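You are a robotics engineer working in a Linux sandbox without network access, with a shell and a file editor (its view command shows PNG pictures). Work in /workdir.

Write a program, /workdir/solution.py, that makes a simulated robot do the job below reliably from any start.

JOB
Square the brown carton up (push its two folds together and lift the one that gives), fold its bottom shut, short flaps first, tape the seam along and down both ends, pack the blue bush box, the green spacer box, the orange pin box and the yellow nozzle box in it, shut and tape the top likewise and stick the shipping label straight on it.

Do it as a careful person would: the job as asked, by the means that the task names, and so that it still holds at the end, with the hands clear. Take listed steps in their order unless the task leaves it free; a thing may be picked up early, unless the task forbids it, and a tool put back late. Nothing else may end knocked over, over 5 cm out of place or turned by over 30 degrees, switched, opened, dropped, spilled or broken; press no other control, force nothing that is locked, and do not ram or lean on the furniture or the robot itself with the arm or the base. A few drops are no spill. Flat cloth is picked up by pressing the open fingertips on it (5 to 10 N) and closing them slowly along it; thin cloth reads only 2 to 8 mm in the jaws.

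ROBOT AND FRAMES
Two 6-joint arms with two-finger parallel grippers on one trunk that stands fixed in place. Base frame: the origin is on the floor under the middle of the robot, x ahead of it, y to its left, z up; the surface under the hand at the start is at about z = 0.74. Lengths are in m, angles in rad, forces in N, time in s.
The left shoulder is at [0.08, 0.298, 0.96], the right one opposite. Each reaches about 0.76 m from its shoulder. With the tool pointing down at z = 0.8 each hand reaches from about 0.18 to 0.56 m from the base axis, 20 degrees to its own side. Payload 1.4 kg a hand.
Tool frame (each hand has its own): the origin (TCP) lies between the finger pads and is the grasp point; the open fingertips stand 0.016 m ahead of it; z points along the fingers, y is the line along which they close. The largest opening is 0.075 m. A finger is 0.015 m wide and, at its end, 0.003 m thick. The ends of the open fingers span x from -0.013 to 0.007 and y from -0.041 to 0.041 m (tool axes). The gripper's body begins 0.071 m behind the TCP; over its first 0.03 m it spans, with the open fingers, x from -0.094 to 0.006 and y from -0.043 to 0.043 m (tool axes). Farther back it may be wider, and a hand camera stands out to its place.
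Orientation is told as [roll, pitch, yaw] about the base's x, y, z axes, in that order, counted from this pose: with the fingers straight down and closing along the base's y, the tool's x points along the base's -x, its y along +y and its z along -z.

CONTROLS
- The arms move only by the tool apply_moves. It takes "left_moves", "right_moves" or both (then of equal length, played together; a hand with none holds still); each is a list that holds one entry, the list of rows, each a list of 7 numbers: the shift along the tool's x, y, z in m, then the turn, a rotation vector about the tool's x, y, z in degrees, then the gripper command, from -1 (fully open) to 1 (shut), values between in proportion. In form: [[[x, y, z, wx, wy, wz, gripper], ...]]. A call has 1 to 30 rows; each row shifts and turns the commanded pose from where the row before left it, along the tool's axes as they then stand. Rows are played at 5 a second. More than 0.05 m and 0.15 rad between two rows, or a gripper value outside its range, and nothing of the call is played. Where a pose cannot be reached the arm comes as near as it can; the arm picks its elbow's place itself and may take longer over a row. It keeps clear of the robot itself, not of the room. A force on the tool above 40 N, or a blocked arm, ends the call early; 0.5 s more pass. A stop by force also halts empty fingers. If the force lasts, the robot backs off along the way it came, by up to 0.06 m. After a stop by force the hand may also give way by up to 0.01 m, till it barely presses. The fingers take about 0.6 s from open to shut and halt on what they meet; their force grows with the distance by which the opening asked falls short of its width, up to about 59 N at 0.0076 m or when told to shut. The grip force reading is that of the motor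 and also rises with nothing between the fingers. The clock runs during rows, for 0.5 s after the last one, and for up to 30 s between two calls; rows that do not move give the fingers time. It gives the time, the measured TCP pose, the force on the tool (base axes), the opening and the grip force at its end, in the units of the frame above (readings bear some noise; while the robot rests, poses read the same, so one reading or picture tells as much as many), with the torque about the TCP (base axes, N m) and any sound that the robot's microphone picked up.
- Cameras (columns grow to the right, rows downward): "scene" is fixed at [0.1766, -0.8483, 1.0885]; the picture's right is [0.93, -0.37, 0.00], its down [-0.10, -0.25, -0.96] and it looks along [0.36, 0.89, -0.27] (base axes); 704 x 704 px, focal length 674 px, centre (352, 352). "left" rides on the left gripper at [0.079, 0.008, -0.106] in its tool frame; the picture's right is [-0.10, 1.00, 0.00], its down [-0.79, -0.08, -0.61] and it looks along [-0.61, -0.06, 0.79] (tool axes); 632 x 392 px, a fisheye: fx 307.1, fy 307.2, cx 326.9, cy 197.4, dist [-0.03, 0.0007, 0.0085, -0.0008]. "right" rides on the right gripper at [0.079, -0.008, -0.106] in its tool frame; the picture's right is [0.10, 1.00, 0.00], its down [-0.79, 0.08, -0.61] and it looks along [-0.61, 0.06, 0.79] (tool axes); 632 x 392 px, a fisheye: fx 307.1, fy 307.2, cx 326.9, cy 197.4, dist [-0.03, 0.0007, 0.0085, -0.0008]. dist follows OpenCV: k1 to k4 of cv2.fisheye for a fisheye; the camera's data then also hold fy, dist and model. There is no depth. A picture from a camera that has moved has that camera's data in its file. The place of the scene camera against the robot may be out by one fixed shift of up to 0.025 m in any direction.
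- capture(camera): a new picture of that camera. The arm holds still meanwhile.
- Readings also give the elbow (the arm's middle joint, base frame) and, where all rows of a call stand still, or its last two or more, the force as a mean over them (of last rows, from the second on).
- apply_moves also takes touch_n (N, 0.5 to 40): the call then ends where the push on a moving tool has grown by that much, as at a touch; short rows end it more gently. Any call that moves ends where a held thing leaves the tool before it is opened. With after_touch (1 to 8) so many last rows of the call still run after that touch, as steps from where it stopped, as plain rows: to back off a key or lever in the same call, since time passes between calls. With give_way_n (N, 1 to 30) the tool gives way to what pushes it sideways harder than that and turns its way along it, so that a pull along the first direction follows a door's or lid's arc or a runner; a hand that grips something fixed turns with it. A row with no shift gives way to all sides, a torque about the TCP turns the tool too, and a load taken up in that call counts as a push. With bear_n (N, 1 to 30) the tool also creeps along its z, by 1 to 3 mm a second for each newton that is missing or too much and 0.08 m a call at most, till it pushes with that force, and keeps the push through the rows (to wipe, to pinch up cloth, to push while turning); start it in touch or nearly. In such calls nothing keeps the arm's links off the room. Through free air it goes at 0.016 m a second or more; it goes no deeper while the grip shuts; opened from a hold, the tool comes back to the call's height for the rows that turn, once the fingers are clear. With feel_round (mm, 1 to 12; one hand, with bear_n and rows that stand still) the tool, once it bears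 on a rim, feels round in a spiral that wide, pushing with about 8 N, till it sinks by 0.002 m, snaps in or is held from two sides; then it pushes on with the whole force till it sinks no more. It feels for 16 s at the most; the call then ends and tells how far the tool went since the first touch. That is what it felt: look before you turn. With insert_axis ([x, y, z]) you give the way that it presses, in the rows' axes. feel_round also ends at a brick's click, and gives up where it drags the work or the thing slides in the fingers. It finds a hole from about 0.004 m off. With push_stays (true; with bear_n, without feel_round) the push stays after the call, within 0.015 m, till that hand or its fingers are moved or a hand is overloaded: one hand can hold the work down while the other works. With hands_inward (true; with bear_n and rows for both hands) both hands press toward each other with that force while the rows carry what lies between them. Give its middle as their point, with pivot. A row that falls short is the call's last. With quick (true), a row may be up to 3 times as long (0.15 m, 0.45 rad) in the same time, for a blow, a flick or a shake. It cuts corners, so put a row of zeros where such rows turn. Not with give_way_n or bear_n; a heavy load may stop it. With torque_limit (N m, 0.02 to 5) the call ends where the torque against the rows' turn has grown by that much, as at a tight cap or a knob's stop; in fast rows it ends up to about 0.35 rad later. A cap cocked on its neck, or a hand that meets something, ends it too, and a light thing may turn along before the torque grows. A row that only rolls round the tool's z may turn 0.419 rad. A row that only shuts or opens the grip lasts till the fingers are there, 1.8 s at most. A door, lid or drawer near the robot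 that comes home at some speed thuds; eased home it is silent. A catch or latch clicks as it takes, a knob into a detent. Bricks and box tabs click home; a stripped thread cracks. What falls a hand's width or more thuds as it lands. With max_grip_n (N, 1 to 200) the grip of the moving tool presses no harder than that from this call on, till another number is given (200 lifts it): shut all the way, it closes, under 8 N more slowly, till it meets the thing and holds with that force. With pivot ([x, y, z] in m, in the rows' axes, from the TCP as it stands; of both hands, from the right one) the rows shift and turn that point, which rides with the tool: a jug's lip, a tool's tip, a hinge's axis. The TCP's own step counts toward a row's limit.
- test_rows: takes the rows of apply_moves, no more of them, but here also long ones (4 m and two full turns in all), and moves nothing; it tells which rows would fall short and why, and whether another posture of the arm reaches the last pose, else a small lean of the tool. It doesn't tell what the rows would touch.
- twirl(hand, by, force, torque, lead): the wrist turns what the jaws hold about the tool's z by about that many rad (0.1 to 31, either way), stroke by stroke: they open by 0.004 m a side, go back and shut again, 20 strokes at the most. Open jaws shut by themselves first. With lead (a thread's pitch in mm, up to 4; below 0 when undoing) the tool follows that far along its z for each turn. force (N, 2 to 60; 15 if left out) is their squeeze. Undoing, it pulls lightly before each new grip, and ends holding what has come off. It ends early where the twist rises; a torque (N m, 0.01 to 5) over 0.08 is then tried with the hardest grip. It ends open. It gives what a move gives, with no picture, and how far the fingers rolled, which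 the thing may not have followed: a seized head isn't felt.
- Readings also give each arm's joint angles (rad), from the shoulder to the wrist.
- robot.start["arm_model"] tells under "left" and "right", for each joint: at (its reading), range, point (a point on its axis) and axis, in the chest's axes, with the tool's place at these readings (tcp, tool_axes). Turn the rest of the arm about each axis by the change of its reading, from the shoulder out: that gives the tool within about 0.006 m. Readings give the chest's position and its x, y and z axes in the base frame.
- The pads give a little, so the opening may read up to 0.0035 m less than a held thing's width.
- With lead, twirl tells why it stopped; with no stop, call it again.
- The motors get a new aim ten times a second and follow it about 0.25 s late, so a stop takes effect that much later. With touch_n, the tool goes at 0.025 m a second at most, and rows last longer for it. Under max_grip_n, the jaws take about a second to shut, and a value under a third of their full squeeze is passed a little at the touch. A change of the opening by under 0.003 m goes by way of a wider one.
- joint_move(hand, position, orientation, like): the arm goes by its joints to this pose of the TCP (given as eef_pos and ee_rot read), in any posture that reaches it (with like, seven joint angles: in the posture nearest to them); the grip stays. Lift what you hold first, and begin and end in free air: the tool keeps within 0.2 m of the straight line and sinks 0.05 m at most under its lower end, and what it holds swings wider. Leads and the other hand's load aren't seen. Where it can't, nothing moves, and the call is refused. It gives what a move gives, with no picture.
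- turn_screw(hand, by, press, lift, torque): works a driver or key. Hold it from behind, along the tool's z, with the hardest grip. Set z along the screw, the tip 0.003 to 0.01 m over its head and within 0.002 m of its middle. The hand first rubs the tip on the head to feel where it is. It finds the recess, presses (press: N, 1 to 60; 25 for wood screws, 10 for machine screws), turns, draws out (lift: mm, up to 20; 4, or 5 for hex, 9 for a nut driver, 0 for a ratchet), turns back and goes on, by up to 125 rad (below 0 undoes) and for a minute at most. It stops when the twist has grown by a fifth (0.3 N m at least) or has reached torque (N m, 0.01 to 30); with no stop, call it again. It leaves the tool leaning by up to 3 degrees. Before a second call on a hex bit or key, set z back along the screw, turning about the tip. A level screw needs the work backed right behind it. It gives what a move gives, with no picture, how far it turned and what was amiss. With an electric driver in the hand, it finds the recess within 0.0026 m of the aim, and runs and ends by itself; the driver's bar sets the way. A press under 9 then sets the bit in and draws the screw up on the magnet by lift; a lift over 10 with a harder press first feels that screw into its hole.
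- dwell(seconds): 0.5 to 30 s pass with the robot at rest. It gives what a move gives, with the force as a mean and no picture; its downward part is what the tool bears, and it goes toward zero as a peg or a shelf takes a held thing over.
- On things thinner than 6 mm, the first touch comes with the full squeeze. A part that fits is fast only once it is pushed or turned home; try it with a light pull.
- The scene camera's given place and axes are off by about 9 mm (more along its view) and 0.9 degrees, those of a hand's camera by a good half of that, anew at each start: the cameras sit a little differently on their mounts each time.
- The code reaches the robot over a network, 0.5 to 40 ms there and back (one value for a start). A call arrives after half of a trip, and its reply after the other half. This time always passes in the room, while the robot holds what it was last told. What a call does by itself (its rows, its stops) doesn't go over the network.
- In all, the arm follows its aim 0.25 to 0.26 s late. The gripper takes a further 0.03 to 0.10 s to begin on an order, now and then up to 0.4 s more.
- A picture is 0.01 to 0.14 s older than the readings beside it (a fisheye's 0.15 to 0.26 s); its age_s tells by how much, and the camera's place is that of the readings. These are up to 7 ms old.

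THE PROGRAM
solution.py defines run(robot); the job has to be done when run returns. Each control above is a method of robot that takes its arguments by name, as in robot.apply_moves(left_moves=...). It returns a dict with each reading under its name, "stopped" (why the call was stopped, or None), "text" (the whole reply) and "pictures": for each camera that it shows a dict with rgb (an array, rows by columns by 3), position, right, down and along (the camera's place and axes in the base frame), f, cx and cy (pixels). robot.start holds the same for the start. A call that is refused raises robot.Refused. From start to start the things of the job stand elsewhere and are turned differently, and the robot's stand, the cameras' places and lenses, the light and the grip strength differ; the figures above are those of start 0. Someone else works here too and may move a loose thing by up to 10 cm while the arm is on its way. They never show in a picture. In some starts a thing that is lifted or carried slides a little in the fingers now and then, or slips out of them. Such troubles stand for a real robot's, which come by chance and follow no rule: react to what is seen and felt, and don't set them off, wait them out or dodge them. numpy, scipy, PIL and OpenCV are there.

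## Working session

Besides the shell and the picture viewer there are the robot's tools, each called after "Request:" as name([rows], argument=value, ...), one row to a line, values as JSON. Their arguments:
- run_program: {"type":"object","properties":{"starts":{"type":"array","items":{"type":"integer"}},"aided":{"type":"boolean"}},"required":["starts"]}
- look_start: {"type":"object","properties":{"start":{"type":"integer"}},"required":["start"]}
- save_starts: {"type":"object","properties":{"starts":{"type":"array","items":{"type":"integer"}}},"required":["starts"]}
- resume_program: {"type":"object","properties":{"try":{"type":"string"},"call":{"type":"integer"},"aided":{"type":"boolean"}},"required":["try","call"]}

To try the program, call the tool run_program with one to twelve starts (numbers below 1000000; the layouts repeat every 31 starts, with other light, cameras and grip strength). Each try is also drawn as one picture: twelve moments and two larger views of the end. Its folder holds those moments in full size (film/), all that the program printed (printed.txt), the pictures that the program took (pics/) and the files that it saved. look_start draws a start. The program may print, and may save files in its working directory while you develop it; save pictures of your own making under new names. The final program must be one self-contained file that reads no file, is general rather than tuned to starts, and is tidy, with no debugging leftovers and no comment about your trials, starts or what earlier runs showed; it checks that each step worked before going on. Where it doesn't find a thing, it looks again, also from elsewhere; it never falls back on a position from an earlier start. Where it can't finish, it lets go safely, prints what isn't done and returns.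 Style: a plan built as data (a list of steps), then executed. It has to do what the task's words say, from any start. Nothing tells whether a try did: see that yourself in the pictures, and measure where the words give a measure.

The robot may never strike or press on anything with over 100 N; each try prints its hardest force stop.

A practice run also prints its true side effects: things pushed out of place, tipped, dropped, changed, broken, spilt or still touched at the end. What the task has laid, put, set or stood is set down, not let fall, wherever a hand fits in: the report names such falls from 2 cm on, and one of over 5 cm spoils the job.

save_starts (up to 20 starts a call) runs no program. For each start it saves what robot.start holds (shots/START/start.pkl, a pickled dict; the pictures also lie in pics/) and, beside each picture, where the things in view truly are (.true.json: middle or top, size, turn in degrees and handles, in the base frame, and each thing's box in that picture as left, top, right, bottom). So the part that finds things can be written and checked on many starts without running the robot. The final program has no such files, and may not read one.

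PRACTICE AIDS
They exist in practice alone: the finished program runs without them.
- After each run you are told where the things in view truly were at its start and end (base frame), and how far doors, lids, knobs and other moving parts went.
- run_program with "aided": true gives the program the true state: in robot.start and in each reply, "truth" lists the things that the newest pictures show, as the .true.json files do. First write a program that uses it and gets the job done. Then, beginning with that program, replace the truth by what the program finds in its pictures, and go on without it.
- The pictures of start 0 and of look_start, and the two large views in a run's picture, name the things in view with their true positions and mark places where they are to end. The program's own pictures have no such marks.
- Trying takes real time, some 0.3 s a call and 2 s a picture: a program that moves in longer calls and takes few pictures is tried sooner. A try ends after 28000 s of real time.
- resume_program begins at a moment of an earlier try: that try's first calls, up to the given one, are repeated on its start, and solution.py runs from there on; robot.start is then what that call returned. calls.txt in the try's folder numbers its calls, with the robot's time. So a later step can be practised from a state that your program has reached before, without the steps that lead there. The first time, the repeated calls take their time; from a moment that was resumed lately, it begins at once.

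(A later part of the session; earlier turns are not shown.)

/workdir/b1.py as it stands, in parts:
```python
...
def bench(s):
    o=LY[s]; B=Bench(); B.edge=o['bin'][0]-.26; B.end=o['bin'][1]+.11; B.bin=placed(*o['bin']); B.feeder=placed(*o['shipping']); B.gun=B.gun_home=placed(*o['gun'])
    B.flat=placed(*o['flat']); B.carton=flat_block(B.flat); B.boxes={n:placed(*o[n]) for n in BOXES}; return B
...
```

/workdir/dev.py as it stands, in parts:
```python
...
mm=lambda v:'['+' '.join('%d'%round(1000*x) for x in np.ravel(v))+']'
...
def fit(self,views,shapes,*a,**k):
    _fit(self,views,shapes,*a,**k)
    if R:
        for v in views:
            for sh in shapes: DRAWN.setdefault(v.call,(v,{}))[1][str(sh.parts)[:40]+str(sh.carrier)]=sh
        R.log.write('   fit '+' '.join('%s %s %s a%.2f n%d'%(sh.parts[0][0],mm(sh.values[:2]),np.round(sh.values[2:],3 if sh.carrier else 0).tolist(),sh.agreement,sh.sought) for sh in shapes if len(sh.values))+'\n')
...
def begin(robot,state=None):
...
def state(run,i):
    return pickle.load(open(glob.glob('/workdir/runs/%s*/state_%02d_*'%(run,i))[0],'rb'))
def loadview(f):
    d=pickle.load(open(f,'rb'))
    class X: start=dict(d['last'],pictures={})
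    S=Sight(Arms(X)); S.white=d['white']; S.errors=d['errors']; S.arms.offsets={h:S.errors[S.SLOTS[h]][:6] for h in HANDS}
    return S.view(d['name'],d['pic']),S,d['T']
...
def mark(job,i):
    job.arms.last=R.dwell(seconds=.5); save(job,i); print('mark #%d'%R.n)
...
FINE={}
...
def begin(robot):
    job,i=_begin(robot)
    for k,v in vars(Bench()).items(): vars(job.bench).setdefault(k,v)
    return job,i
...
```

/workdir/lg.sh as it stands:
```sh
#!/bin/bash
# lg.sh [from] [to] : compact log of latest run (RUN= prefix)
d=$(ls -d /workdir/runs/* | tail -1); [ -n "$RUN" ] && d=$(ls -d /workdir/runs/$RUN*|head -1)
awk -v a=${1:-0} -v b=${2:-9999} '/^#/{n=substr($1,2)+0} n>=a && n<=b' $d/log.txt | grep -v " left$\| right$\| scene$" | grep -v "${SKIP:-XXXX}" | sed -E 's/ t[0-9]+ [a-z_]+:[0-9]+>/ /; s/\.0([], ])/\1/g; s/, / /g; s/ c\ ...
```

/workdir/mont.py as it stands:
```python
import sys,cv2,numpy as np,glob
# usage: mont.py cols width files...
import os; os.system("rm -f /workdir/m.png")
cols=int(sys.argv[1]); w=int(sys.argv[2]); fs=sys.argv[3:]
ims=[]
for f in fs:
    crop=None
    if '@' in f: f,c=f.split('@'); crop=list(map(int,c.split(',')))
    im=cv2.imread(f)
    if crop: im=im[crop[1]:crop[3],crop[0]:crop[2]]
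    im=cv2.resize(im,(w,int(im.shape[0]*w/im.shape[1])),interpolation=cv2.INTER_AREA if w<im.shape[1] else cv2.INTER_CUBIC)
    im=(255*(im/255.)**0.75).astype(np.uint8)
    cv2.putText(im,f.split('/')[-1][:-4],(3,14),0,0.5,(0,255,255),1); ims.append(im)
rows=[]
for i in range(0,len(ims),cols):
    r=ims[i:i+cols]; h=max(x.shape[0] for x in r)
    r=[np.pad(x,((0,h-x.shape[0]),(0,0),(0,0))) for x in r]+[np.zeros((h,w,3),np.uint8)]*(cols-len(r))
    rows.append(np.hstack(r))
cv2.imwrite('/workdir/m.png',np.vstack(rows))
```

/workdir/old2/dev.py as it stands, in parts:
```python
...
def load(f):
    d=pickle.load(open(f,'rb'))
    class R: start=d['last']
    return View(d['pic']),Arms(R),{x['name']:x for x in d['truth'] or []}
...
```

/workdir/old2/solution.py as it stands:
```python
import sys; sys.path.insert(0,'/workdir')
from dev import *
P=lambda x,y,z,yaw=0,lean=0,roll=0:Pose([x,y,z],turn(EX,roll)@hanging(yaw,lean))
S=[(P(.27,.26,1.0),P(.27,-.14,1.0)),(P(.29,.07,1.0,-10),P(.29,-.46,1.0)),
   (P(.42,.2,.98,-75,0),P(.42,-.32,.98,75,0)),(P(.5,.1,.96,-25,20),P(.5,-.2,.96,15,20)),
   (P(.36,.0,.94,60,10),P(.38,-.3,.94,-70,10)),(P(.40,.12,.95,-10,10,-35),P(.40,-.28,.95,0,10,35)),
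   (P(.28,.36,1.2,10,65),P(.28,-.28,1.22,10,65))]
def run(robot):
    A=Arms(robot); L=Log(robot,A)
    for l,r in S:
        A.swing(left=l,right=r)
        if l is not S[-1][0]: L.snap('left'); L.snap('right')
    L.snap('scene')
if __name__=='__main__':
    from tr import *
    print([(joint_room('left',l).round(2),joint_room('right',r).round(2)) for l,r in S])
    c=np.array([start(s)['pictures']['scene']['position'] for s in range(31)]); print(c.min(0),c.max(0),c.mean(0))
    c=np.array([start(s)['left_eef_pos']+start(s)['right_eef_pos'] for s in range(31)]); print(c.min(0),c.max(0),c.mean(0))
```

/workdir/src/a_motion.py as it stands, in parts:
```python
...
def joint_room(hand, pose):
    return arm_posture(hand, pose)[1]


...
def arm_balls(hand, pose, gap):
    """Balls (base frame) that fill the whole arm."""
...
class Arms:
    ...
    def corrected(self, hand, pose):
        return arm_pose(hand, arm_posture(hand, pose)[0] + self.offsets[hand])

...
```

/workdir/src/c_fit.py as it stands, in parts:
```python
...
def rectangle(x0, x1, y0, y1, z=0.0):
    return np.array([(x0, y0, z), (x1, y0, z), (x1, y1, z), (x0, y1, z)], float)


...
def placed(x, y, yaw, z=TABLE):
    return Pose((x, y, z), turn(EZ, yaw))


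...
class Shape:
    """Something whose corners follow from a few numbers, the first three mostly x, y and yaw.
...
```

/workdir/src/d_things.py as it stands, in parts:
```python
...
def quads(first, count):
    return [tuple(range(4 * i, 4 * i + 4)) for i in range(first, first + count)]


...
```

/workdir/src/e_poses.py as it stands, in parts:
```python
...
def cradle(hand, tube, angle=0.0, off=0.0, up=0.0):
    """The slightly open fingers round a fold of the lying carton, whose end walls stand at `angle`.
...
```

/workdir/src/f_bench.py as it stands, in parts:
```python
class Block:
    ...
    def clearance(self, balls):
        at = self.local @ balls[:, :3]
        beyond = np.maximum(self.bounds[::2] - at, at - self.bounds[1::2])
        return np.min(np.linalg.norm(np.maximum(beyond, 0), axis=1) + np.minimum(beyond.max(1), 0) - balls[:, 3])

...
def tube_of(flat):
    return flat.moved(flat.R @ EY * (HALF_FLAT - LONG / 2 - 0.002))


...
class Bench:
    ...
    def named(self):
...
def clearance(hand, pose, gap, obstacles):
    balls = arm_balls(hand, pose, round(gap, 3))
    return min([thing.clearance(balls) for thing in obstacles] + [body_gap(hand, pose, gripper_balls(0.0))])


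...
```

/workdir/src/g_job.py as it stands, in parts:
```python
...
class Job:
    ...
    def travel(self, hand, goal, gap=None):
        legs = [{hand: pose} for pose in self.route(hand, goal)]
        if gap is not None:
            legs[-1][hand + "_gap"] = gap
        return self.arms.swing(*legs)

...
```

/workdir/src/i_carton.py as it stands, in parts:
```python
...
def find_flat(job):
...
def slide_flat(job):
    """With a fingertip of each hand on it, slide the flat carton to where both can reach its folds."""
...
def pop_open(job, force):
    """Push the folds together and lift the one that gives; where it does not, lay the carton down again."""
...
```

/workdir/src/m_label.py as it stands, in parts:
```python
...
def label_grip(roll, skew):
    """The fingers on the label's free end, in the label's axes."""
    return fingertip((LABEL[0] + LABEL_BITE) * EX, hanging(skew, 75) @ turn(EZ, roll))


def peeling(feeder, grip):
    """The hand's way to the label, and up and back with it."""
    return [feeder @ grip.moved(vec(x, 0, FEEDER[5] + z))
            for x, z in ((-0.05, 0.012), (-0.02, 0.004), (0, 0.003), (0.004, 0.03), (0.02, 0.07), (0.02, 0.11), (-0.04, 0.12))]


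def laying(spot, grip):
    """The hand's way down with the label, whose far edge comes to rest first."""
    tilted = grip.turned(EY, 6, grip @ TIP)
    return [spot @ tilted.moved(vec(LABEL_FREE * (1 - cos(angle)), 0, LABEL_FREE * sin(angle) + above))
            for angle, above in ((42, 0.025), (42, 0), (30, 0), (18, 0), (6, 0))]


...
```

```bash
cd /workdir; RUN=069_start1 ./lg.sh 528 540; RUN=069_start2 ./lg.sh 481 490; python3 mont.py 3 630 runs/069_start1/o530_left.png runs/069_start1/o535_left.png runs/069_start1/o536_scene.png@150,150,550,400 runs/069_start2/o488_left.png runs/069_start2/o492_right.png runs/069_start2/o535_right.png; ls -la --time-style=full-iso runs/069_start*/state_0[1]* runs/069_start*/state_16*
```

```text
#528 t873 :23 btf=90 ftf=90 ltf=90 rtf=95 rw=92
#529 :75 |r [373 -263 967] F[-3 1 -1] w74.9 btf=90 ftf=90 ltf=90 rtf=95 rw=92
#530 :75 |l [486 181 923] F[-2 2 -1] w74.9 btf=90 ftf=90 ltf=90 rtf=95 rw=92
   fit dark [581 158] [0] a0.46 n150
   fit dark [562 176] [-18] a0.48 n144
#532 :75 |l [455 205 837] F[-1 -1 3] w30.6 btf=90 ftf=90 ltf=90 rw=92
#533 :43 |l [505 195 838] F[-2 0 6] btf=90 ftf=90 ltf=90 rw=92
#534 :45 |l [465 203 939] F[2 0 -2] btf=90 ftf=90 ltf=90 rw=92
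#537 :75 |l [353 -149 944] F[-2 5 -1] btf=90 ftf=90 ltf=90 rtf=95 rw=92
#481 t763 :23 btf=90 ftf=90 ltf=90 rtf=97 rw=92
#482 :75 |r [378 -253 970] F[2 0 -1] w74.8 btf=90 ftf=90 ltf=90 rtf=97 rw=92
#483 :75 |l [490 226 915] F[3 -1 0] w74.8 btf=90 ftf=90 ltf=90 rtf=97 rw=92
   fit dark [631 213] [1] a0.74 n120
#485 :75 |l [515 211 826] F[0 0 4] w30 btf=90 ftf=90 ltf=90 rtf=97 rw=92
#486 :43 |l [566 212 820] F[-1 -1 1] w0.3 btf=90 ftf=90 ltf=90 rtf=97 rw=92
#487 :45 |l [524 212 930] F[3 -1 -1] w0.3 btf=90 ftf=90 ltf=90 rtf=97 rw=92
#490 :75 |l [355 -135 939] F[0 4 1] w0.3 btf=90 ftf=90 ltf=90 rtf=97 rw=92
-rw-r--r-- 1 agent agent 10313 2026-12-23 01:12:19.685394342 +0000 runs/069_start1/state_01_21_36.6.pk
-rw-r--r-- 1 agent agent 11017 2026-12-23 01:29:48.207933170 +0000 runs/069_start1/state_16_528_873.0.pk
-rw-r--r-- 1 agent agent 10613 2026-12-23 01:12:18.493248446 +0000 runs/069_start2/state_01_21_36.5.pk
-rw-r--r-- 1 agent agent 11054 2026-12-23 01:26:38.106398157 +0000 runs/069_start2/state_16_481_763.1.pk[ WARN:0@0.014] global loadsave.cpp:275 findDecoder imread_('runs/069_start1/o530_left.png'): can't open/read file: check file path/integrity
Traceback (most recent call last):
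  File "/workdir/mont.py", line 11, in <module>
    im=cv2.resize(im,(w,int(im.shape[0]*w/im.shape[1])),interpolation=cv2.INTER_AREA if w<im.shape[1] else cv2.INTER_CUBIC)
                            ^^^^^^^^
AttributeError: 'NoneType' object has no attribute 'shape'
```

View /workdir/m.png

```text
The path /workdir/m.png does not exist. Please provide a valid path.
```

```bash
cd /workdir; python3 mont.py 3 560 runs/069_start1/o531_left.png runs/069_start1/o535_left.png runs/069_start2/o484_left.png runs/069_start2/o488_left.png runs/069_start2/o492_right.png runs/069_start2/o535_right.png
```

```text
(no output)
```

View /workdir/m.png

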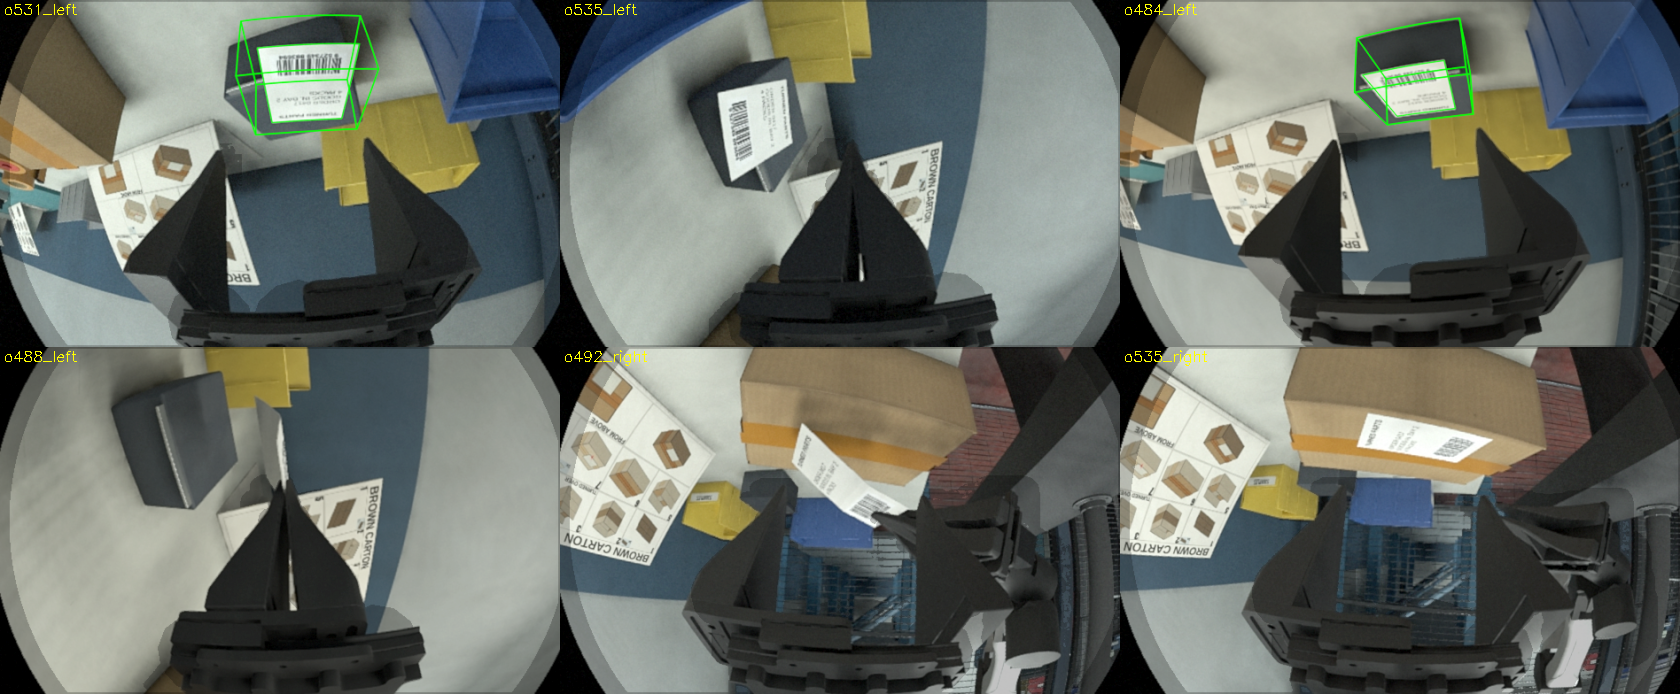

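```bash
cd /workdir; python3 - <<'E'
from dev import *
p=None
for f in sorted(glob.glob('runs/069_start1/v*.pkl')):
    T=pickle.load(open(f,'rb'))['T']; x=T.get('shipping label')
    if x and (x['centre'],x['yaw'])!=p: p=(x['centre'],x['yaw']); print(f,p,'prev',globals().get('last'))
    if x: last=f
for f in ('runs/069_start1/v535.pkl','runs/069_start1/v531.pkl','runs/069_start2/v484.pkl'):
    v,S,T=loadview(f); x=T['shipping label']
    sh=Shape(lambda v: placed(*v)@rectangle(*LABEL),[('white',quads(0,1))],(*x['centre'][:2],x['yaw']+90,.815),(*LOOSE,.02))
    S.fit([v],[sh],(20,10,5,3)); print(sh.values,sh.doubt,sh.agreement,x['centre'],x['yaw']+90, np.degrees(S.errors[:6]),S.errors[6:12])
E
RUN=069_start1 ./lg.sh 33 290 | grep -v "fit\|:126\|:8[0-9]\|:9[0-9]" | cut -c1-120 | grep "==\|contrast\|heard\|stop"
```

```text
runs/069_start1/v002.pkl ([0.57, 0.155, 0.815], -90.0) prev None
runs/069_start1/v110.pkl ([0.566, 0.173, 0.815], -108.0) prev runs/069_start1/v102.pkl
[  0.564   0.174 -17.678   0.816] [0.001 0.003 0.628 0.002] 0.8833333333333333 [0.566, 0.173, 0.815] -18.0 [ 0.374  0.703 -1.279  1.737  1.577  0.417] [-0.002 -0.002  0.003 -0.006  0.006  0.001]
[  0.563   0.176 -17.552   0.817] [0.001 0.003 0.669 0.002] 0.8769230769230769 [0.566, 0.173, 0.815] -18.0 [ 0.374  0.703 -1.279  1.737  1.577  0.417] [-0.002 -0.002  0.003 -0.006  0.006  0.001]
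[0.622 0.214 0.394 0.817] [0.002 0.003 0.761 0.002] 0.8823529411764706 [0.62, 0.205, 0.815] 0.0 [-0.022  0.723 -1.794  1.453  0.249 -4.584] [-0.003  0.001 -0.001  0.    -0.008 -0.001]
== 2 square the carton up
== 3 stand it bottom up
== 4 bring it to the working place
== 5 fold the bottom shut
== 6 tape the bottom
```

```bash
cd /workdir; RUN=069_start1 ./lg.sh 56 112 | cut -c1-150; python3 - <<'E'
from dev import *
job=state('069_start1',16)[0]; bench=job.bench
for f in (placed(.562,.176,-18),placed(.57,.155,0)):
  for style in product((90, -90), (0, -15, 15, -30,30)):
    tr=peeling(f, label_grip(*style)); t2=laying(bench.standing @ LABEL_SPOT, label_grip(*style))
    print(style,'room %.2f %.2f'%(min(joint_room('left',p) for p in tr),min(joint_room('left',p) for p in t2)),{n:round(1000*c) for n,t in bench.named().items() if t and n not in('label','carton') and (c:=min(t.clearance(arm_balls('left',p,.03)) for p in tr+t2))<.02})
E
```

```text
   fit card [398 -81] [-13 8 -0 0 0 1 0 -2 2 1] a0.14 n519
   fit card [396 -88] [-13 14 0 0 0 0 0 -2 2 1] a0.13 n536
   fit card [402 -73] [-15 -3 -1 -0 0 6 1 -2 -0 0] a0.22 n555
   fit card [406 -70] [-14 -3 -1 -0 1 1 -1 -1 -0 0] a0.23 n571
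   fit card [406 -69] [-14 -3 -1 0 1 2 0 -1 -0 1] a0.23 n563
   fit card [402 -71] [-14 -3 -1 0 -0 6 -0 -2 0 0] a0.24 n562
   fit card [402 -72] [-14 -3 -1 -0 0 6 -0 -2 -1 0] a0.22 n555
   fit card [393 -102] [-13 24 -2 0 0 4 -0 -1 1 0] a0.13 n540
   fit card [394 -94] [-12 19 -0 0 0 -2 0 -3 2 1] a0.15 n532
   fit card [514 -92] [-16 -2 3 3 3 -0 0 1 -0 0] a0.14 n516
   fit card [407 -48] [-12 5 -3 -1 0 1 0 -2 0 -0] a0.11 n494
   fit card [389 -64] [-14 -3 0 1 -1 -1 2 -1 0 0] a0.20 n554
   fit card [263 -39] [-14 -5 0 0 0 0 -0 0 1 0] a0.14 n504
   fit card [366 -202] [-12 -15 -2 0 -0 1 1 -0 0 -0] a0.22 n540
   fit card [486 -136] [-12 28 -3 0 -6 0 0 -1 -0 0] a0.12 n520
#58 :75 |l [379 126 992] F[3 0 1] w1.4 c[404 -70 742] t0 in[360 -60 828] y-103 rw=2
#59 :75 |r [334 -240 1060] F[-2 0 -3] w31.8 c[404 -70 742] t0 in[360 -60 828] y-103 rw=2
   fit card [403 -88] [-15 29 1 0 3 1 -0 2 -1 -0] a0.09 n494
   fit card [408 -108] [-4 -0 0 1 6 1 -0 1 -0 -0] a0.07 n498
   fit card [402 -90] [-16 29 -0 0 3 1 0 2 -0 -0] a0.10 n495
   fit card [426 -81] [-4 30 0 -1 -0 0 0 -1 -0 0] a0.09 n562
   fit card [423 -46] [-12 2 -1 -0 1 0 -0 -0 -1 0] a0.04 n504
   fit card [387 -81] [-4 29 0 0 0 0 0 1 0 0] a0.05 n519
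   fit card [360 -82] [-7 31 0 0 0 0 0 2 -0 0] a0.05 n477
   fit card [397 -112] [-15 22 0 0 4 2 -0 3 1 1] a0.11 n468
   fit card [412 -134] [-5 16 0 4 -1 1 -0 -2 1 1] a0.08 n484
   fit card [503 -90] [4 24 0 -1 -2 0 1 -1 1 0] a0.06 n526
   fit card [427 -33] [-11 5 -1 8 -2 0 0 -0 -0 0] a0.04 n485
   fit card [349 -23] [-9 10 0 0 0 0 0 1 -0 0] a0.04 n558
   fit card [315 -91] [-11 24 0 0 0 0 0 -1 -1 0] a0.05 n493
   fit card [371 -197] [-14 -32 0 0 4 -2 2 2 -0 2] a0.23 n501
   fit card [419 -177] [-13 -2 -1 -1 -2 0 1 -2 -1 0] a0.07 n517
   fit card [385 -152] [-13] a0.88 n359
#66 :75 |l [435 54 816] F[3 0 0] w13.4 c[404 -70 742] t0 in[360 -60 828] y-103 
#67 :75 |r [340 -356 817] F[0 0 1] w13.8 c[404 -70 742] t0 in[360 -60 828] y-103 rw=2
   fit card [382 -153] [-13] a0.90 n276
#71 :117 |l [432 54 767] F[2 0 -2] w2.7 |r [350 -274 900] F[0 0 -1] w31.5 c[406 -60 742] t0 in[362 -50 828] y-103 rw=2
#72 :131 |l [444 110 898] F[-1 -1 -1] w2.7 |r [369 -191 924] F[1 -1 0] w31.5 c[406 -60 742] t0 in[362 -50 828] y-103 rw=2
#73 :75 |l [275 328 1018] F[2 1 1] w2.7 c[406 -60 742] t0 in[362 -50 828] y-103 rw=2
#74 :136 |r [391 -106 901] F[1 -1 -1] w31.5 c[406 -60 742] t0 in[362 -50 828] y-103 rw=2
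#75 :136 |r [355 -260 976] F[-3 2 -1] w31.5 c[406 -60 742] t0 in[362 -50 828] y-103 rw=2
#76 :75 |l [306 31 1061] F[-4 2 -3] w2.7 c[406 -60 742] t0 in[362 -50 828] y-103 rw=2
#77 :75 |r [226 -72 993] F[0 -1 1] w31.5 c[406 -60 742] t0 in[362 -50 828] y-103 rw=2
   fit card [405 -77] [-16 10 -1 0 6 2 -0 -2 -1 0] a0.12 n480
   fit card [400 -79] [-13 13 -7 0 5 2 0 -2 2 0] a0.14 n462
   fit card [413 -69] [-20 -1 -4 -3 4 2 -0 -0 0 0] a0.17 n539
   fit card [411 -66] [-15 -2 -1 -0 0 1 -0 -2 -1 0] a0.20 n547
   fit card [407 -66] [-14 -2 -1 -0 0 -2 0 -2 -0 0] a0.22 n554
   fit card [403 -65] [-14 -2 -1 -0 0 3 -0 -3 0 0] a0.21 n525
   fit card [399 -78] [-12 13 -7 0 5 2 0 -2 2 0] a0.14 n471
   fit card [397 -84] [-13 17 2 2 5 1 -0 -3 1 0] a0.14 n473
   fit card [399 -84] [-13 16 1 3 8 1 -0 -3 1 0] a0.14 n469
   fit card [483 -87] [-21 -2 -0 -1 6 -0 -1 0 -1 0] a0.12 n588
   fit card [411 -20] [-9 8 -2 -1 0 4 1 -2 0 1] a0.11 n458
   fit card [384 -56] [-14 -2 0 0 0 -2 0 -1 0 0] a0.19 n531
   fit card [269 -43] [-10 24 -1 -1 0 0 0 1 -0 0] a0.11 n485
   fit card [371 -192] [-13 -16 -4 -1 5 1 -2 0 0 1] a0.24 n519
   fit card [423 -104] [-4 20 -5 -2 8 -0 0 -1 1 0] a0.08 n488
#81 :75 |l [382 134 991] F[0 0 0] w2.7 in[362 -50 828] y-103 rw=2
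#82 :75 |r [292 -142 1061] F[-2 -2 -1] w31.5 in[362 -50 828] y-103 rw=2
   fit card [403 -82] [-14 6 -1 -2 1 1 0 2 0 -0] a0.11 n479
   fit card [412 -100] [-2 0 -0 -0 4 -0 -0 1 -1 0] a0.08 n562
   fit card [401 -77] [-16 10 1 -2 0 2 0 0 0 0] a0.10 n521
   fit card [417 -54] [-11 19 2 -2 0 -2 -0 2 -1 0] a0.11 n451
   fit card [423 -20] [-13 16 1 0 4 -1 0 2 -0 -0] a0.08 n456
   fit card [406 -69] [-14 14 -1 -2 1 0 0 1 0 0] a0.11 n475
   fit card [398 -82] [-14 6 -0 -2 1 6 1 2 1 -0] a0.10 n500
   fit card [398 -96] [-14 -5 -1 -1 -0 5 1 1 -0 0] a0.10 n500
   fit card [401 -93] [-13 10 -2 1 1 1 -1 1 1 0] a0.12 n479
   fit card [485 -105] [-7 1 -1 -1 -2 0 -0 1 1 0] a0.06 n564
   fit card [430 12] [-20 15 3 -1 0 1 0 -0 -0 0] a0.06 n515
   fit card [378 -44] [-1 8 -1 0 0 0 0 -0 -0 0] a0.04 n524
   fit card [281 -67] [-20 -2 0 0 0 0 0 -1 -1 0] a0.03 n483
   fit card [360 -201] [-14 -5 -2 0 1 -1 -0 -1 0 1] a0.25 n548
   fit card [471 -125] [-17 29 0 1 0 0 1 -1 -1 0] a0.07 n496
   fit card [386 -142] [-13] a0.91 n372
#89 :75 |l [396 -21 829] F[-3 2 0] c[406 -60 742] t0 in[362 -50 828] y-103 rw=2
#90 :75 |r [341 -257 827] F[0 0 2] c[406 -60 742] t0 in[362 -50 828] y-103 rw=2
   fit card [386 -141] [-13] a0.81 n413
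#94 :98 |l [384 -39 846] F[-1 1 -1] |r [321 -273 847] F[-1 1 -2] c[399 -69 742] t0 in[355 -59 828] y-103 rw=2
   fit card [377 -152] [-13] a0.83 n436
#98 :75 |l [428 53 814] F[1 0 0] w14.1 c[399 -69 742] t0 in[355 -59 828] y-103 rw=2
#99 :75 |r [332 -356 816] F[-2 1 1] w14.1 c[399 -69 742] t0 in[355 -59 828] y-103 rw=2
   fit card [376 -151] [-13] a0.88 n277
#103 :117 |l [429 60 769] F[4 8 10] w1.8 |r [349 -299 889] F[0 -15 3] w32.6 c[408 -44 768] t13 in[368 -16 853] y-102 rw=11
#104 :131 |l [439 111 900] F[-3 0 0] w1.4 |r [372 -183 934] F[-1 -4 9] w31.4 c[405 -51 742] t0 in[362 -41 828] y-102 rw=84
#105 :75 |l [273 328 1019] F[2 0 0] w1.4 c[405 -51 742] t0 in[362 -41 828] y-102 rw=84
#106 :136 |r [386 -101 904] F[-1 1 0] w31.7 c[392 -89 742] t0 in[348 -79 828] y-103 rw=128
#107 :136 |r [350 -258 978] F[-1 0 -2] w31.7 c[392 -89 742] t0 in[348 -80 828] y-103 rw=84
#108 :75 |l [380 133 994] F[-1 0 0] w1.4 c[392 -89 742] t0 in[348 -80 828] y-103 rw=84
#109 :75 |r [292 -138 1060] F[-3 -2 -4] w31.7 c[392 -89 742] t0 in[348 -80 828] y-103 rw=84
   fit card [388 -97] [-13 7 -2 -1 0 1 -2 -1 -0 1] a0.91 n510
(90, 0) room -0.16 0.71 {'stand': 18, 'bin': -29}
(90, -15) room -0.14 0.72 {'bin': -29}
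(90, 15) room -0.02 0.47 {'stand': 16, 'bin': -17}
(90, -30) room 0.09 0.55 {'bin': -35}
(90, 30) room 0.23 0.16 {'stand': 14, 'bin': 19}
(-90, 0) room -0.08 0.16 {'bin': -32}
(-90, -15) room 0.13 0.33 {'bin': -44}
(-90, 15) room -0.17 -0.12 {'stand': 20, 'bin': -12}
(-90, -30) room 0.48 0.45 {'bin': -49}
(-90, 30) room -0.09 -0.70 {'stand': 17, 'bin': 9}
(90, 0) room 0.17 0.71 {'stand': 18}
(90, -15) room -0.02 0.72 {'bin': 1}
(90, 15) room 0.49 0.47 {'stand': 16}
(90, -30) room -0.09 0.55 {'bin': -22}
(90, 30) room 0.35 0.16 {'stand': 14}
(-90, 0) room -0.07 0.16 {}
(-90, -15) room -0.08 0.33 {'bin': 12}
(-90, 15) room 0.13 -0.12 {'stand': 20}
(-90, -30) room 0.05 0.45 {'bin': -24}
(-90, 30) room -0.11 -0.70 {'stand': 17}
```

```bash
cd /workdir; RUN=069_start1 SKIP="a0.[0-4]" ./lg.sh 34 51 | cut -c1-150;  RUN=068_start1 SKIP="a0.[0-4]" ./lg.sh 44 51 | cut -c1-150; RUN=069_start2 ./lg.sh 22 70 | grep ":117\|:131"; python3 - <<'E'
from dev import *
for r in ('068_start1','069_start1','069_start2'):
    job=state(r,2)[0]; print(np.degrees(job.sight.errors[:6]),np.degrees(job.sight.errors[12:18]),job.sight.errors[18:24])
    p=cradle('right',job.bench.squaring); print(mm(job.arms.corrected('right',p)@TIP-p@TIP))
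    B=job.bench
    for a,off,up in ((0,.012,0),(22,0,0),(45,0,0),(90,.02,.015),(90,.035,.07)):
        print(a,{n:round(1000*c) for n,t in B.named().items() if t and n not in('table','carton') and (c:=t.clearance(arm_balls('left',cradle('left',B.squaring,a,off,up),.014)))<.03},end=' ')
    print()
E
cat > solution.py <<'E'
import sys; sys.path.insert(0,'/workdir')
from dev import *
import dev
FINE['pop_open']='right'
def run(robot):
    job,i=begin(robot); bench=job.bench
    slide_flat(job)
    for h in HANDS: job.travel(h, cradle(h, tube_of(bench.flat), 0, 0.007, 0.05), CRADLE_GAP)
    find_flat(job); mark(job,2); print(pop_open(job,18))
E
```

```text
#34 :75 |l [380 -59 829] F[-3 3 0] c[400 -95 742] t0 in[355 -95 828] y-90 rw=2
#35 :75 |r [378 -298 826] F[-3 0 0] c[400 -95 742] t0 in[355 -95 828] y-90 rw=2
   fit card [399 -179] [0] a0.84 n428
#39 :98 |l [383 -40 845] F[0 -1 -1] |r [320 -275 844] F[0 2 -1] c[401 -86 742] t0 in[357 -77 828] y-101 rw=2
   fit card [381 -169] [-12] a0.79 n464
#43 :75 |l [426 37 812] F[-2 0 -1] w14.1 c[401 -86 742] t0 in[357 -77 828] y-101 rw=2
#44 :75 |r [342 -373 815] F[-1 1 2] w14.1 c[401 -86 742] t0 in[357 -77 828] y-101 rw=2
   fit card [381 -169] [-12] a0.83 n285
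#48 :117 |l [427 37 767] F[1 1 -1] w1.4 |r [351 -290 900] F[1 -2 0] w31.8 c[404 -70 742] t0 in[360 -60 828] y-103 rw=2
#49 :131 |l [438 94 899] F[-1 0 -1] w1.4 |r [370 -206 923] F[0 0 0] w31.8 c[404 -70 742] t0 in[360 -60 828] y-103 rw=2
#50 :75 |l [276 326 1017] F[2 0 2] w1.4 c[404 -70 742] t0 in[360 -60 828] y-103 rw=2
#51 :136 |r [389 -123 901] F[4 1 -1] w31.8 c[404 -70 742] t0 in[360 -60 828] y-103 rw=2
#44 :75 |r [344 -374 816] F[-5 1 0] w14.1 c[400 -86 742] t0 in[356 -77 828] y-101 rw=2
   fit card [381 -170] [-11] a0.84 n286
#48 :115 |l [425 41 771] F[2 6 7] w1.4 |r [356 -303 893] F[0 -5 0] w32 c[402 -74 745] t2 in[359 -63 832] y-101 rw=44
#49 :129 |l [436 93 900] F[0 0 -1] w1.4 |r [378 -200 934] F[0 -2 10] w31.2 c[402 -74 742] t0 in[358 -66 828] y-101 rw=87
#50 :75 |l [275 326 1017] F[3 -1 2] w1.4 c[402 -74 742] t0 in[358 -66 828] y-101 rw=87
#51 :134 |r [390 -120 903] F[0 1 0] w31.7 c[389 -108 742] t0 in[345 -100 828] y-100 rw=128
#57 :117 |l [379 103 764] F[1 7 4] w1.4 |r [390 -249 893] F[1 -9 7] w32.1 c[385 -25 742] t0 in[341 -26 828] y-88 rw=49
#58 :131 |l [378 156 895] F[1 0 -1] w1.6 |r [387 -142 934] F[1 -2 10] w31.3 c[386 -24 742] t0 in[341 -25 828] y-88 rw=90
[ 0.42   0.776 -1.43   1.809  1.597  0.467] [-0.785 -0.779  0.912 -0.359 -1.511 -1.675] [ 0.002  0.003  0.001  0.003 -0.003  0.001]
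[-2 1 2]
0 {'feeder': 26, 'label': 26} 22 {'feeder': 18, 'label': 13} 45 {'feeder': 17, 'label': 9} 90 {'feeder': 12, 'label': -8} 90 {} 
[ 0.374  0.703 -1.279  1.737  1.577  0.417] [-0.703 -0.782  0.92  -0.403 -1.465 -1.533] [ 0.002  0.003  0.001  0.003 -0.002  0.   ]
[-2 1 2]
0 {'feeder': 26, 'label': 27} 22 {'feeder': 17, 'label': 13} 45 {'feeder': 16, 'label': 9} 90 {'feeder': 12, 'label': -8} 90 {} 
[-0.022  0.723 -1.794  1.453  0.249 -4.584] [-0.502 -0.445  0.543 -0.672  0.311  6.607] [ 0.004 -0.002 -0.003 -0.001 -0.006  0.006]
[1 1 2]
0 {} 22 {} 45 {} 90 {} 90 {} 
```

Request:
resume_program(try="069_start1", call=33, aided=true)

```text
start 1: the program ran to its end; ended at 89 s after 35 calls; force stops 0; side effects: none; picture: runs/070_start1/film.png
truly, at the start (base frame, m): brown carton middle [0.4, -0.095, 0.742], turned -90.0 degrees; blue bush box middle [0.31, 0.274, 0.759], turned 6.0 degrees; brown carton inside top [0.355, -0.095, 0.828], turned -90.0 degrees; green spacer box middle [0.295, 0.195, 0.757], turned -87.0 degrees; orange pin box middle [0.35, 0.132, 0.755], turned 84.0 degrees; yellow nozzle box middle [0.468, 0.174, 0.758], turned -122.0 degrees; shipping label middle [0.57, 0.155, 0.815], turned -90.0 degrees; brown carton left bottom flap middle [0.31, -0.06, 0.749], turned to 0.0 degrees (shut 90.0, open 0.0); brown carton front bottom flap middle [0.306, -0.095, 0.742], turned to 0.0 degrees (shut 90.0, open 0.0); brown carton left wall middle [0.4, -0.06, 0.749], turned to 2.0 degrees (shut 90.0, open 0.0); brown carton back bottom flap middle [0.306, -0.265, 0.752], turned to 0.0 degrees (shut 90.0, open 0.0); brown carton back wall middle [0.4, -0.265, 0.752], turned to 178.0 degrees (shut 90.0, open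 0.0); brown carton left top flap middle [0.49, -0.06, 0.749], turned to 0.0 degrees (shut 90.0, open 0.0); brown carton front top flap middle [0.494, -0.095, 0.742], turned to 0.0 degrees (shut 90.0, open 0.0); brown carton right bottom flap middle [0.31, -0.3, 0.745], turned to -0.0 degrees (shut 90.0, open 0.0); notes bin middle [0.47, 0.365, 0.802], turned -90.0 degrees
truly, at the end (base frame, m): brown carton middle [0.403, -0.076, 0.742], turned -100.0 degrees; blue bush box middle [0.31, 0.272, 0.759], turned 12.0 degrees; brown carton inside top [0.359, -0.069, 0.828], turned -100.0 degrees; green spacer box middle [0.263, 0.427, 0.757], turned -151.0 degrees; orange pin box middle [0.35, 0.132, 0.755], turned 84.0 degrees; yellow nozzle box middle [0.468, 0.174, 0.758], turned -122.0 degrees; shipping label middle [0.57, 0.155, 0.815], turned -90.0 degrees; brown carton left wall middle [0.409, -0.042, 0.749], turned to 2.0 degrees (shut 90.0, open 0.0); brown carton left top flap middle [0.497, -0.057, 0.749], turned to 0.0 degrees (shut 90.0, open 0.0); brown carton left bottom flap middle [0.32, -0.026, 0.749], turned to -0.1 degrees (shut 90.0, open 0.0); brown carton front top flap middle [0.495, -0.092, 0.742], turned to 0.3 degrees (shut 90.0, open 0.0); brown carton front bottom flap middle [0.31, -0.06, 0.742], turned to 0.5 degrees (shut 90.0, open 0.0); brown carton right wall middle [0.368, -0.279, 0.745], turned to 2.0 degrees (shut 90.0, open 0.0); brown carton back wall middle [0.374, -0.244, 0.752], turned to 178.0 degrees (shut 90.0, open 0.0); brown carton right bottom flap middle [0.279, -0.263, 0.745], turned to 0.2 degrees (shut 90.0, open 0.0); brown carton back bottom flap middle [0.281, -0.228, 0.752], turned to 0.1 degrees (shut 90.0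, open 0.0)
truly, parts that move: brown carton left bottom flap turns from 90 (shut) to 0 (open) degrees: 0 at the start, -0.1 to 0 on the way, -0.1 at the end; brown carton front bottom flap turns from 90 (shut) to 0 (open) degrees: 0 at the start, 0 to 0.5 on the way, 0.5 at the end; brown carton left wall turns from 90 (shut) to 0 (open) degrees: 2 at the start, 2 to 16.5 on the way, 2 at the end; brown carton back bottom flap turns from 90 (shut) to 0 (open) degrees: 0 at the start, 0 to 0.1 on the way, 0.1 at the end; brown carton back wall turns from 90 (shut) to 0 (open) degrees: 178 at the start, 163.5 to 178 on the way, 178 at the end; brown carton left top flap turns from 90 (shut) to 0 (open) degrees: 0 at the start, 0 to 0 on the way, 0 at the end; brown carton front top flap turns from 90 (shut) to 0 (open) degrees: 0 at the start, 0 to 0.4 on the way, 0.3 at the end; brown carton right bottom flap turns from 90 (shut) to 0 (open) degrees: -0 at the start, -0 to 0.2 on the way, 0.2 at the end
from 069_start1/state_02_33_60.8.pk 0.0010
mark #48
True
```

```bash
cd /workdir; ./lg.sh 43 90; ls runs/070_start1/o*right*
```

```text
#43 :75 |l [423 37 812] F[4 -1 0] w14.1 c[401 -85 742] t0 in[357 -78 828] y-100 rw=2
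#44 :75 |r [352 -375 816] F[-2 1 1] w14.1 c[401 -85 742] t0 in[357 -78 828] y-100 rw=2
   fit card [384 -170] [-10] a0.85 n280
#48 t78 :9 c[401 -85 742] t0 in[357 -78 828] y-100 rw=2
#49 :117 |l [424 36 763] F[2 1 6] w14.1 |r [352 -375 764] F[-1 -2 10] w14.1 c[401 -85 742] t0 in[357 -78 829] y-100 rw=2
#51 :117 |l [422 33 763] F[-2 8 11] w13.8 |r [352 -373 764] F[1 -8 14] w13.8 c[401 -85 742] t0 in[357 -79 829] y-100 rw=2
#53 :117 |l [422 24 765] F[0 8 5] w14.2 |r [352 -364 764] F[-3 -6 8] w14.6 c[402 -84 743] t0 in[358 -77 829] y-100 rw=2
#55 :117 |l [422 26 765] F[-1 10 1] w14.7 |r [349 -364 771] F[-1 -9 -2] w14.7 c[401 -83 742] t0 in[357 -76 829] y-100 rw=3
#57 :117 |l [423 25 768] F[0 17 -1] w15.4 |r [349 -361 780] F[-1 -16 -2] w15.4 c[402 -82 742] t0 in[358 -74 829] y-100 rw=6
#59 :117 |l [423 29 769] F[3 10 -2] w15 |r [347 -360 799] F[-3 -12 1] w14.9 c[401 -83 743] t1 in[356 -74 829] y-100 rw=13
#61 :117 |l [422 34 768] F[1 6 0] w14.6 |r [349 -357 819] F[0 -7 0] w14.6 c[401 -82 746] t2 in[356 -72 831] y-100 rw=16
#63 :117 |l [422 34 771] F[0 0 1] w1.3 |r [353 -330 856] F[1 0 0] w31.7 c[403 -76 742] t0 in[359 -69 828] y-100 rw=2
#65 :117 |l [424 37 769] F[0 0 -2] w1.3 |r [356 -315 878] F[3 -2 -1] w31.7 c[403 -76 742] t0 in[359 -69 828] y-100 rw=2
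#67 :117 |l [423 39 767] F[0 0 -2] w1.3 |r [360 -290 899] F[0 1 -1] w31.7 c[403 -76 742] t0 in[359 -69 828] y-100 rw=2
runs/070_start1/o037_right.png
runs/070_start1/o041_right.png
runs/070_start1/o046_right.png
runs/070_start1/o050_right.png
runs/070_start1/o052_right.png
runs/070_start1/o054_right.png
runs/070_start1/o056_right.png
runs/070_start1/o058_right.png
runs/070_start1/o060_right.png
runs/070_start1/o062_right.png
runs/070_start1/o064_right.png
runs/070_start1/o066_right.png
runs/070_start1/o068_right.png
```

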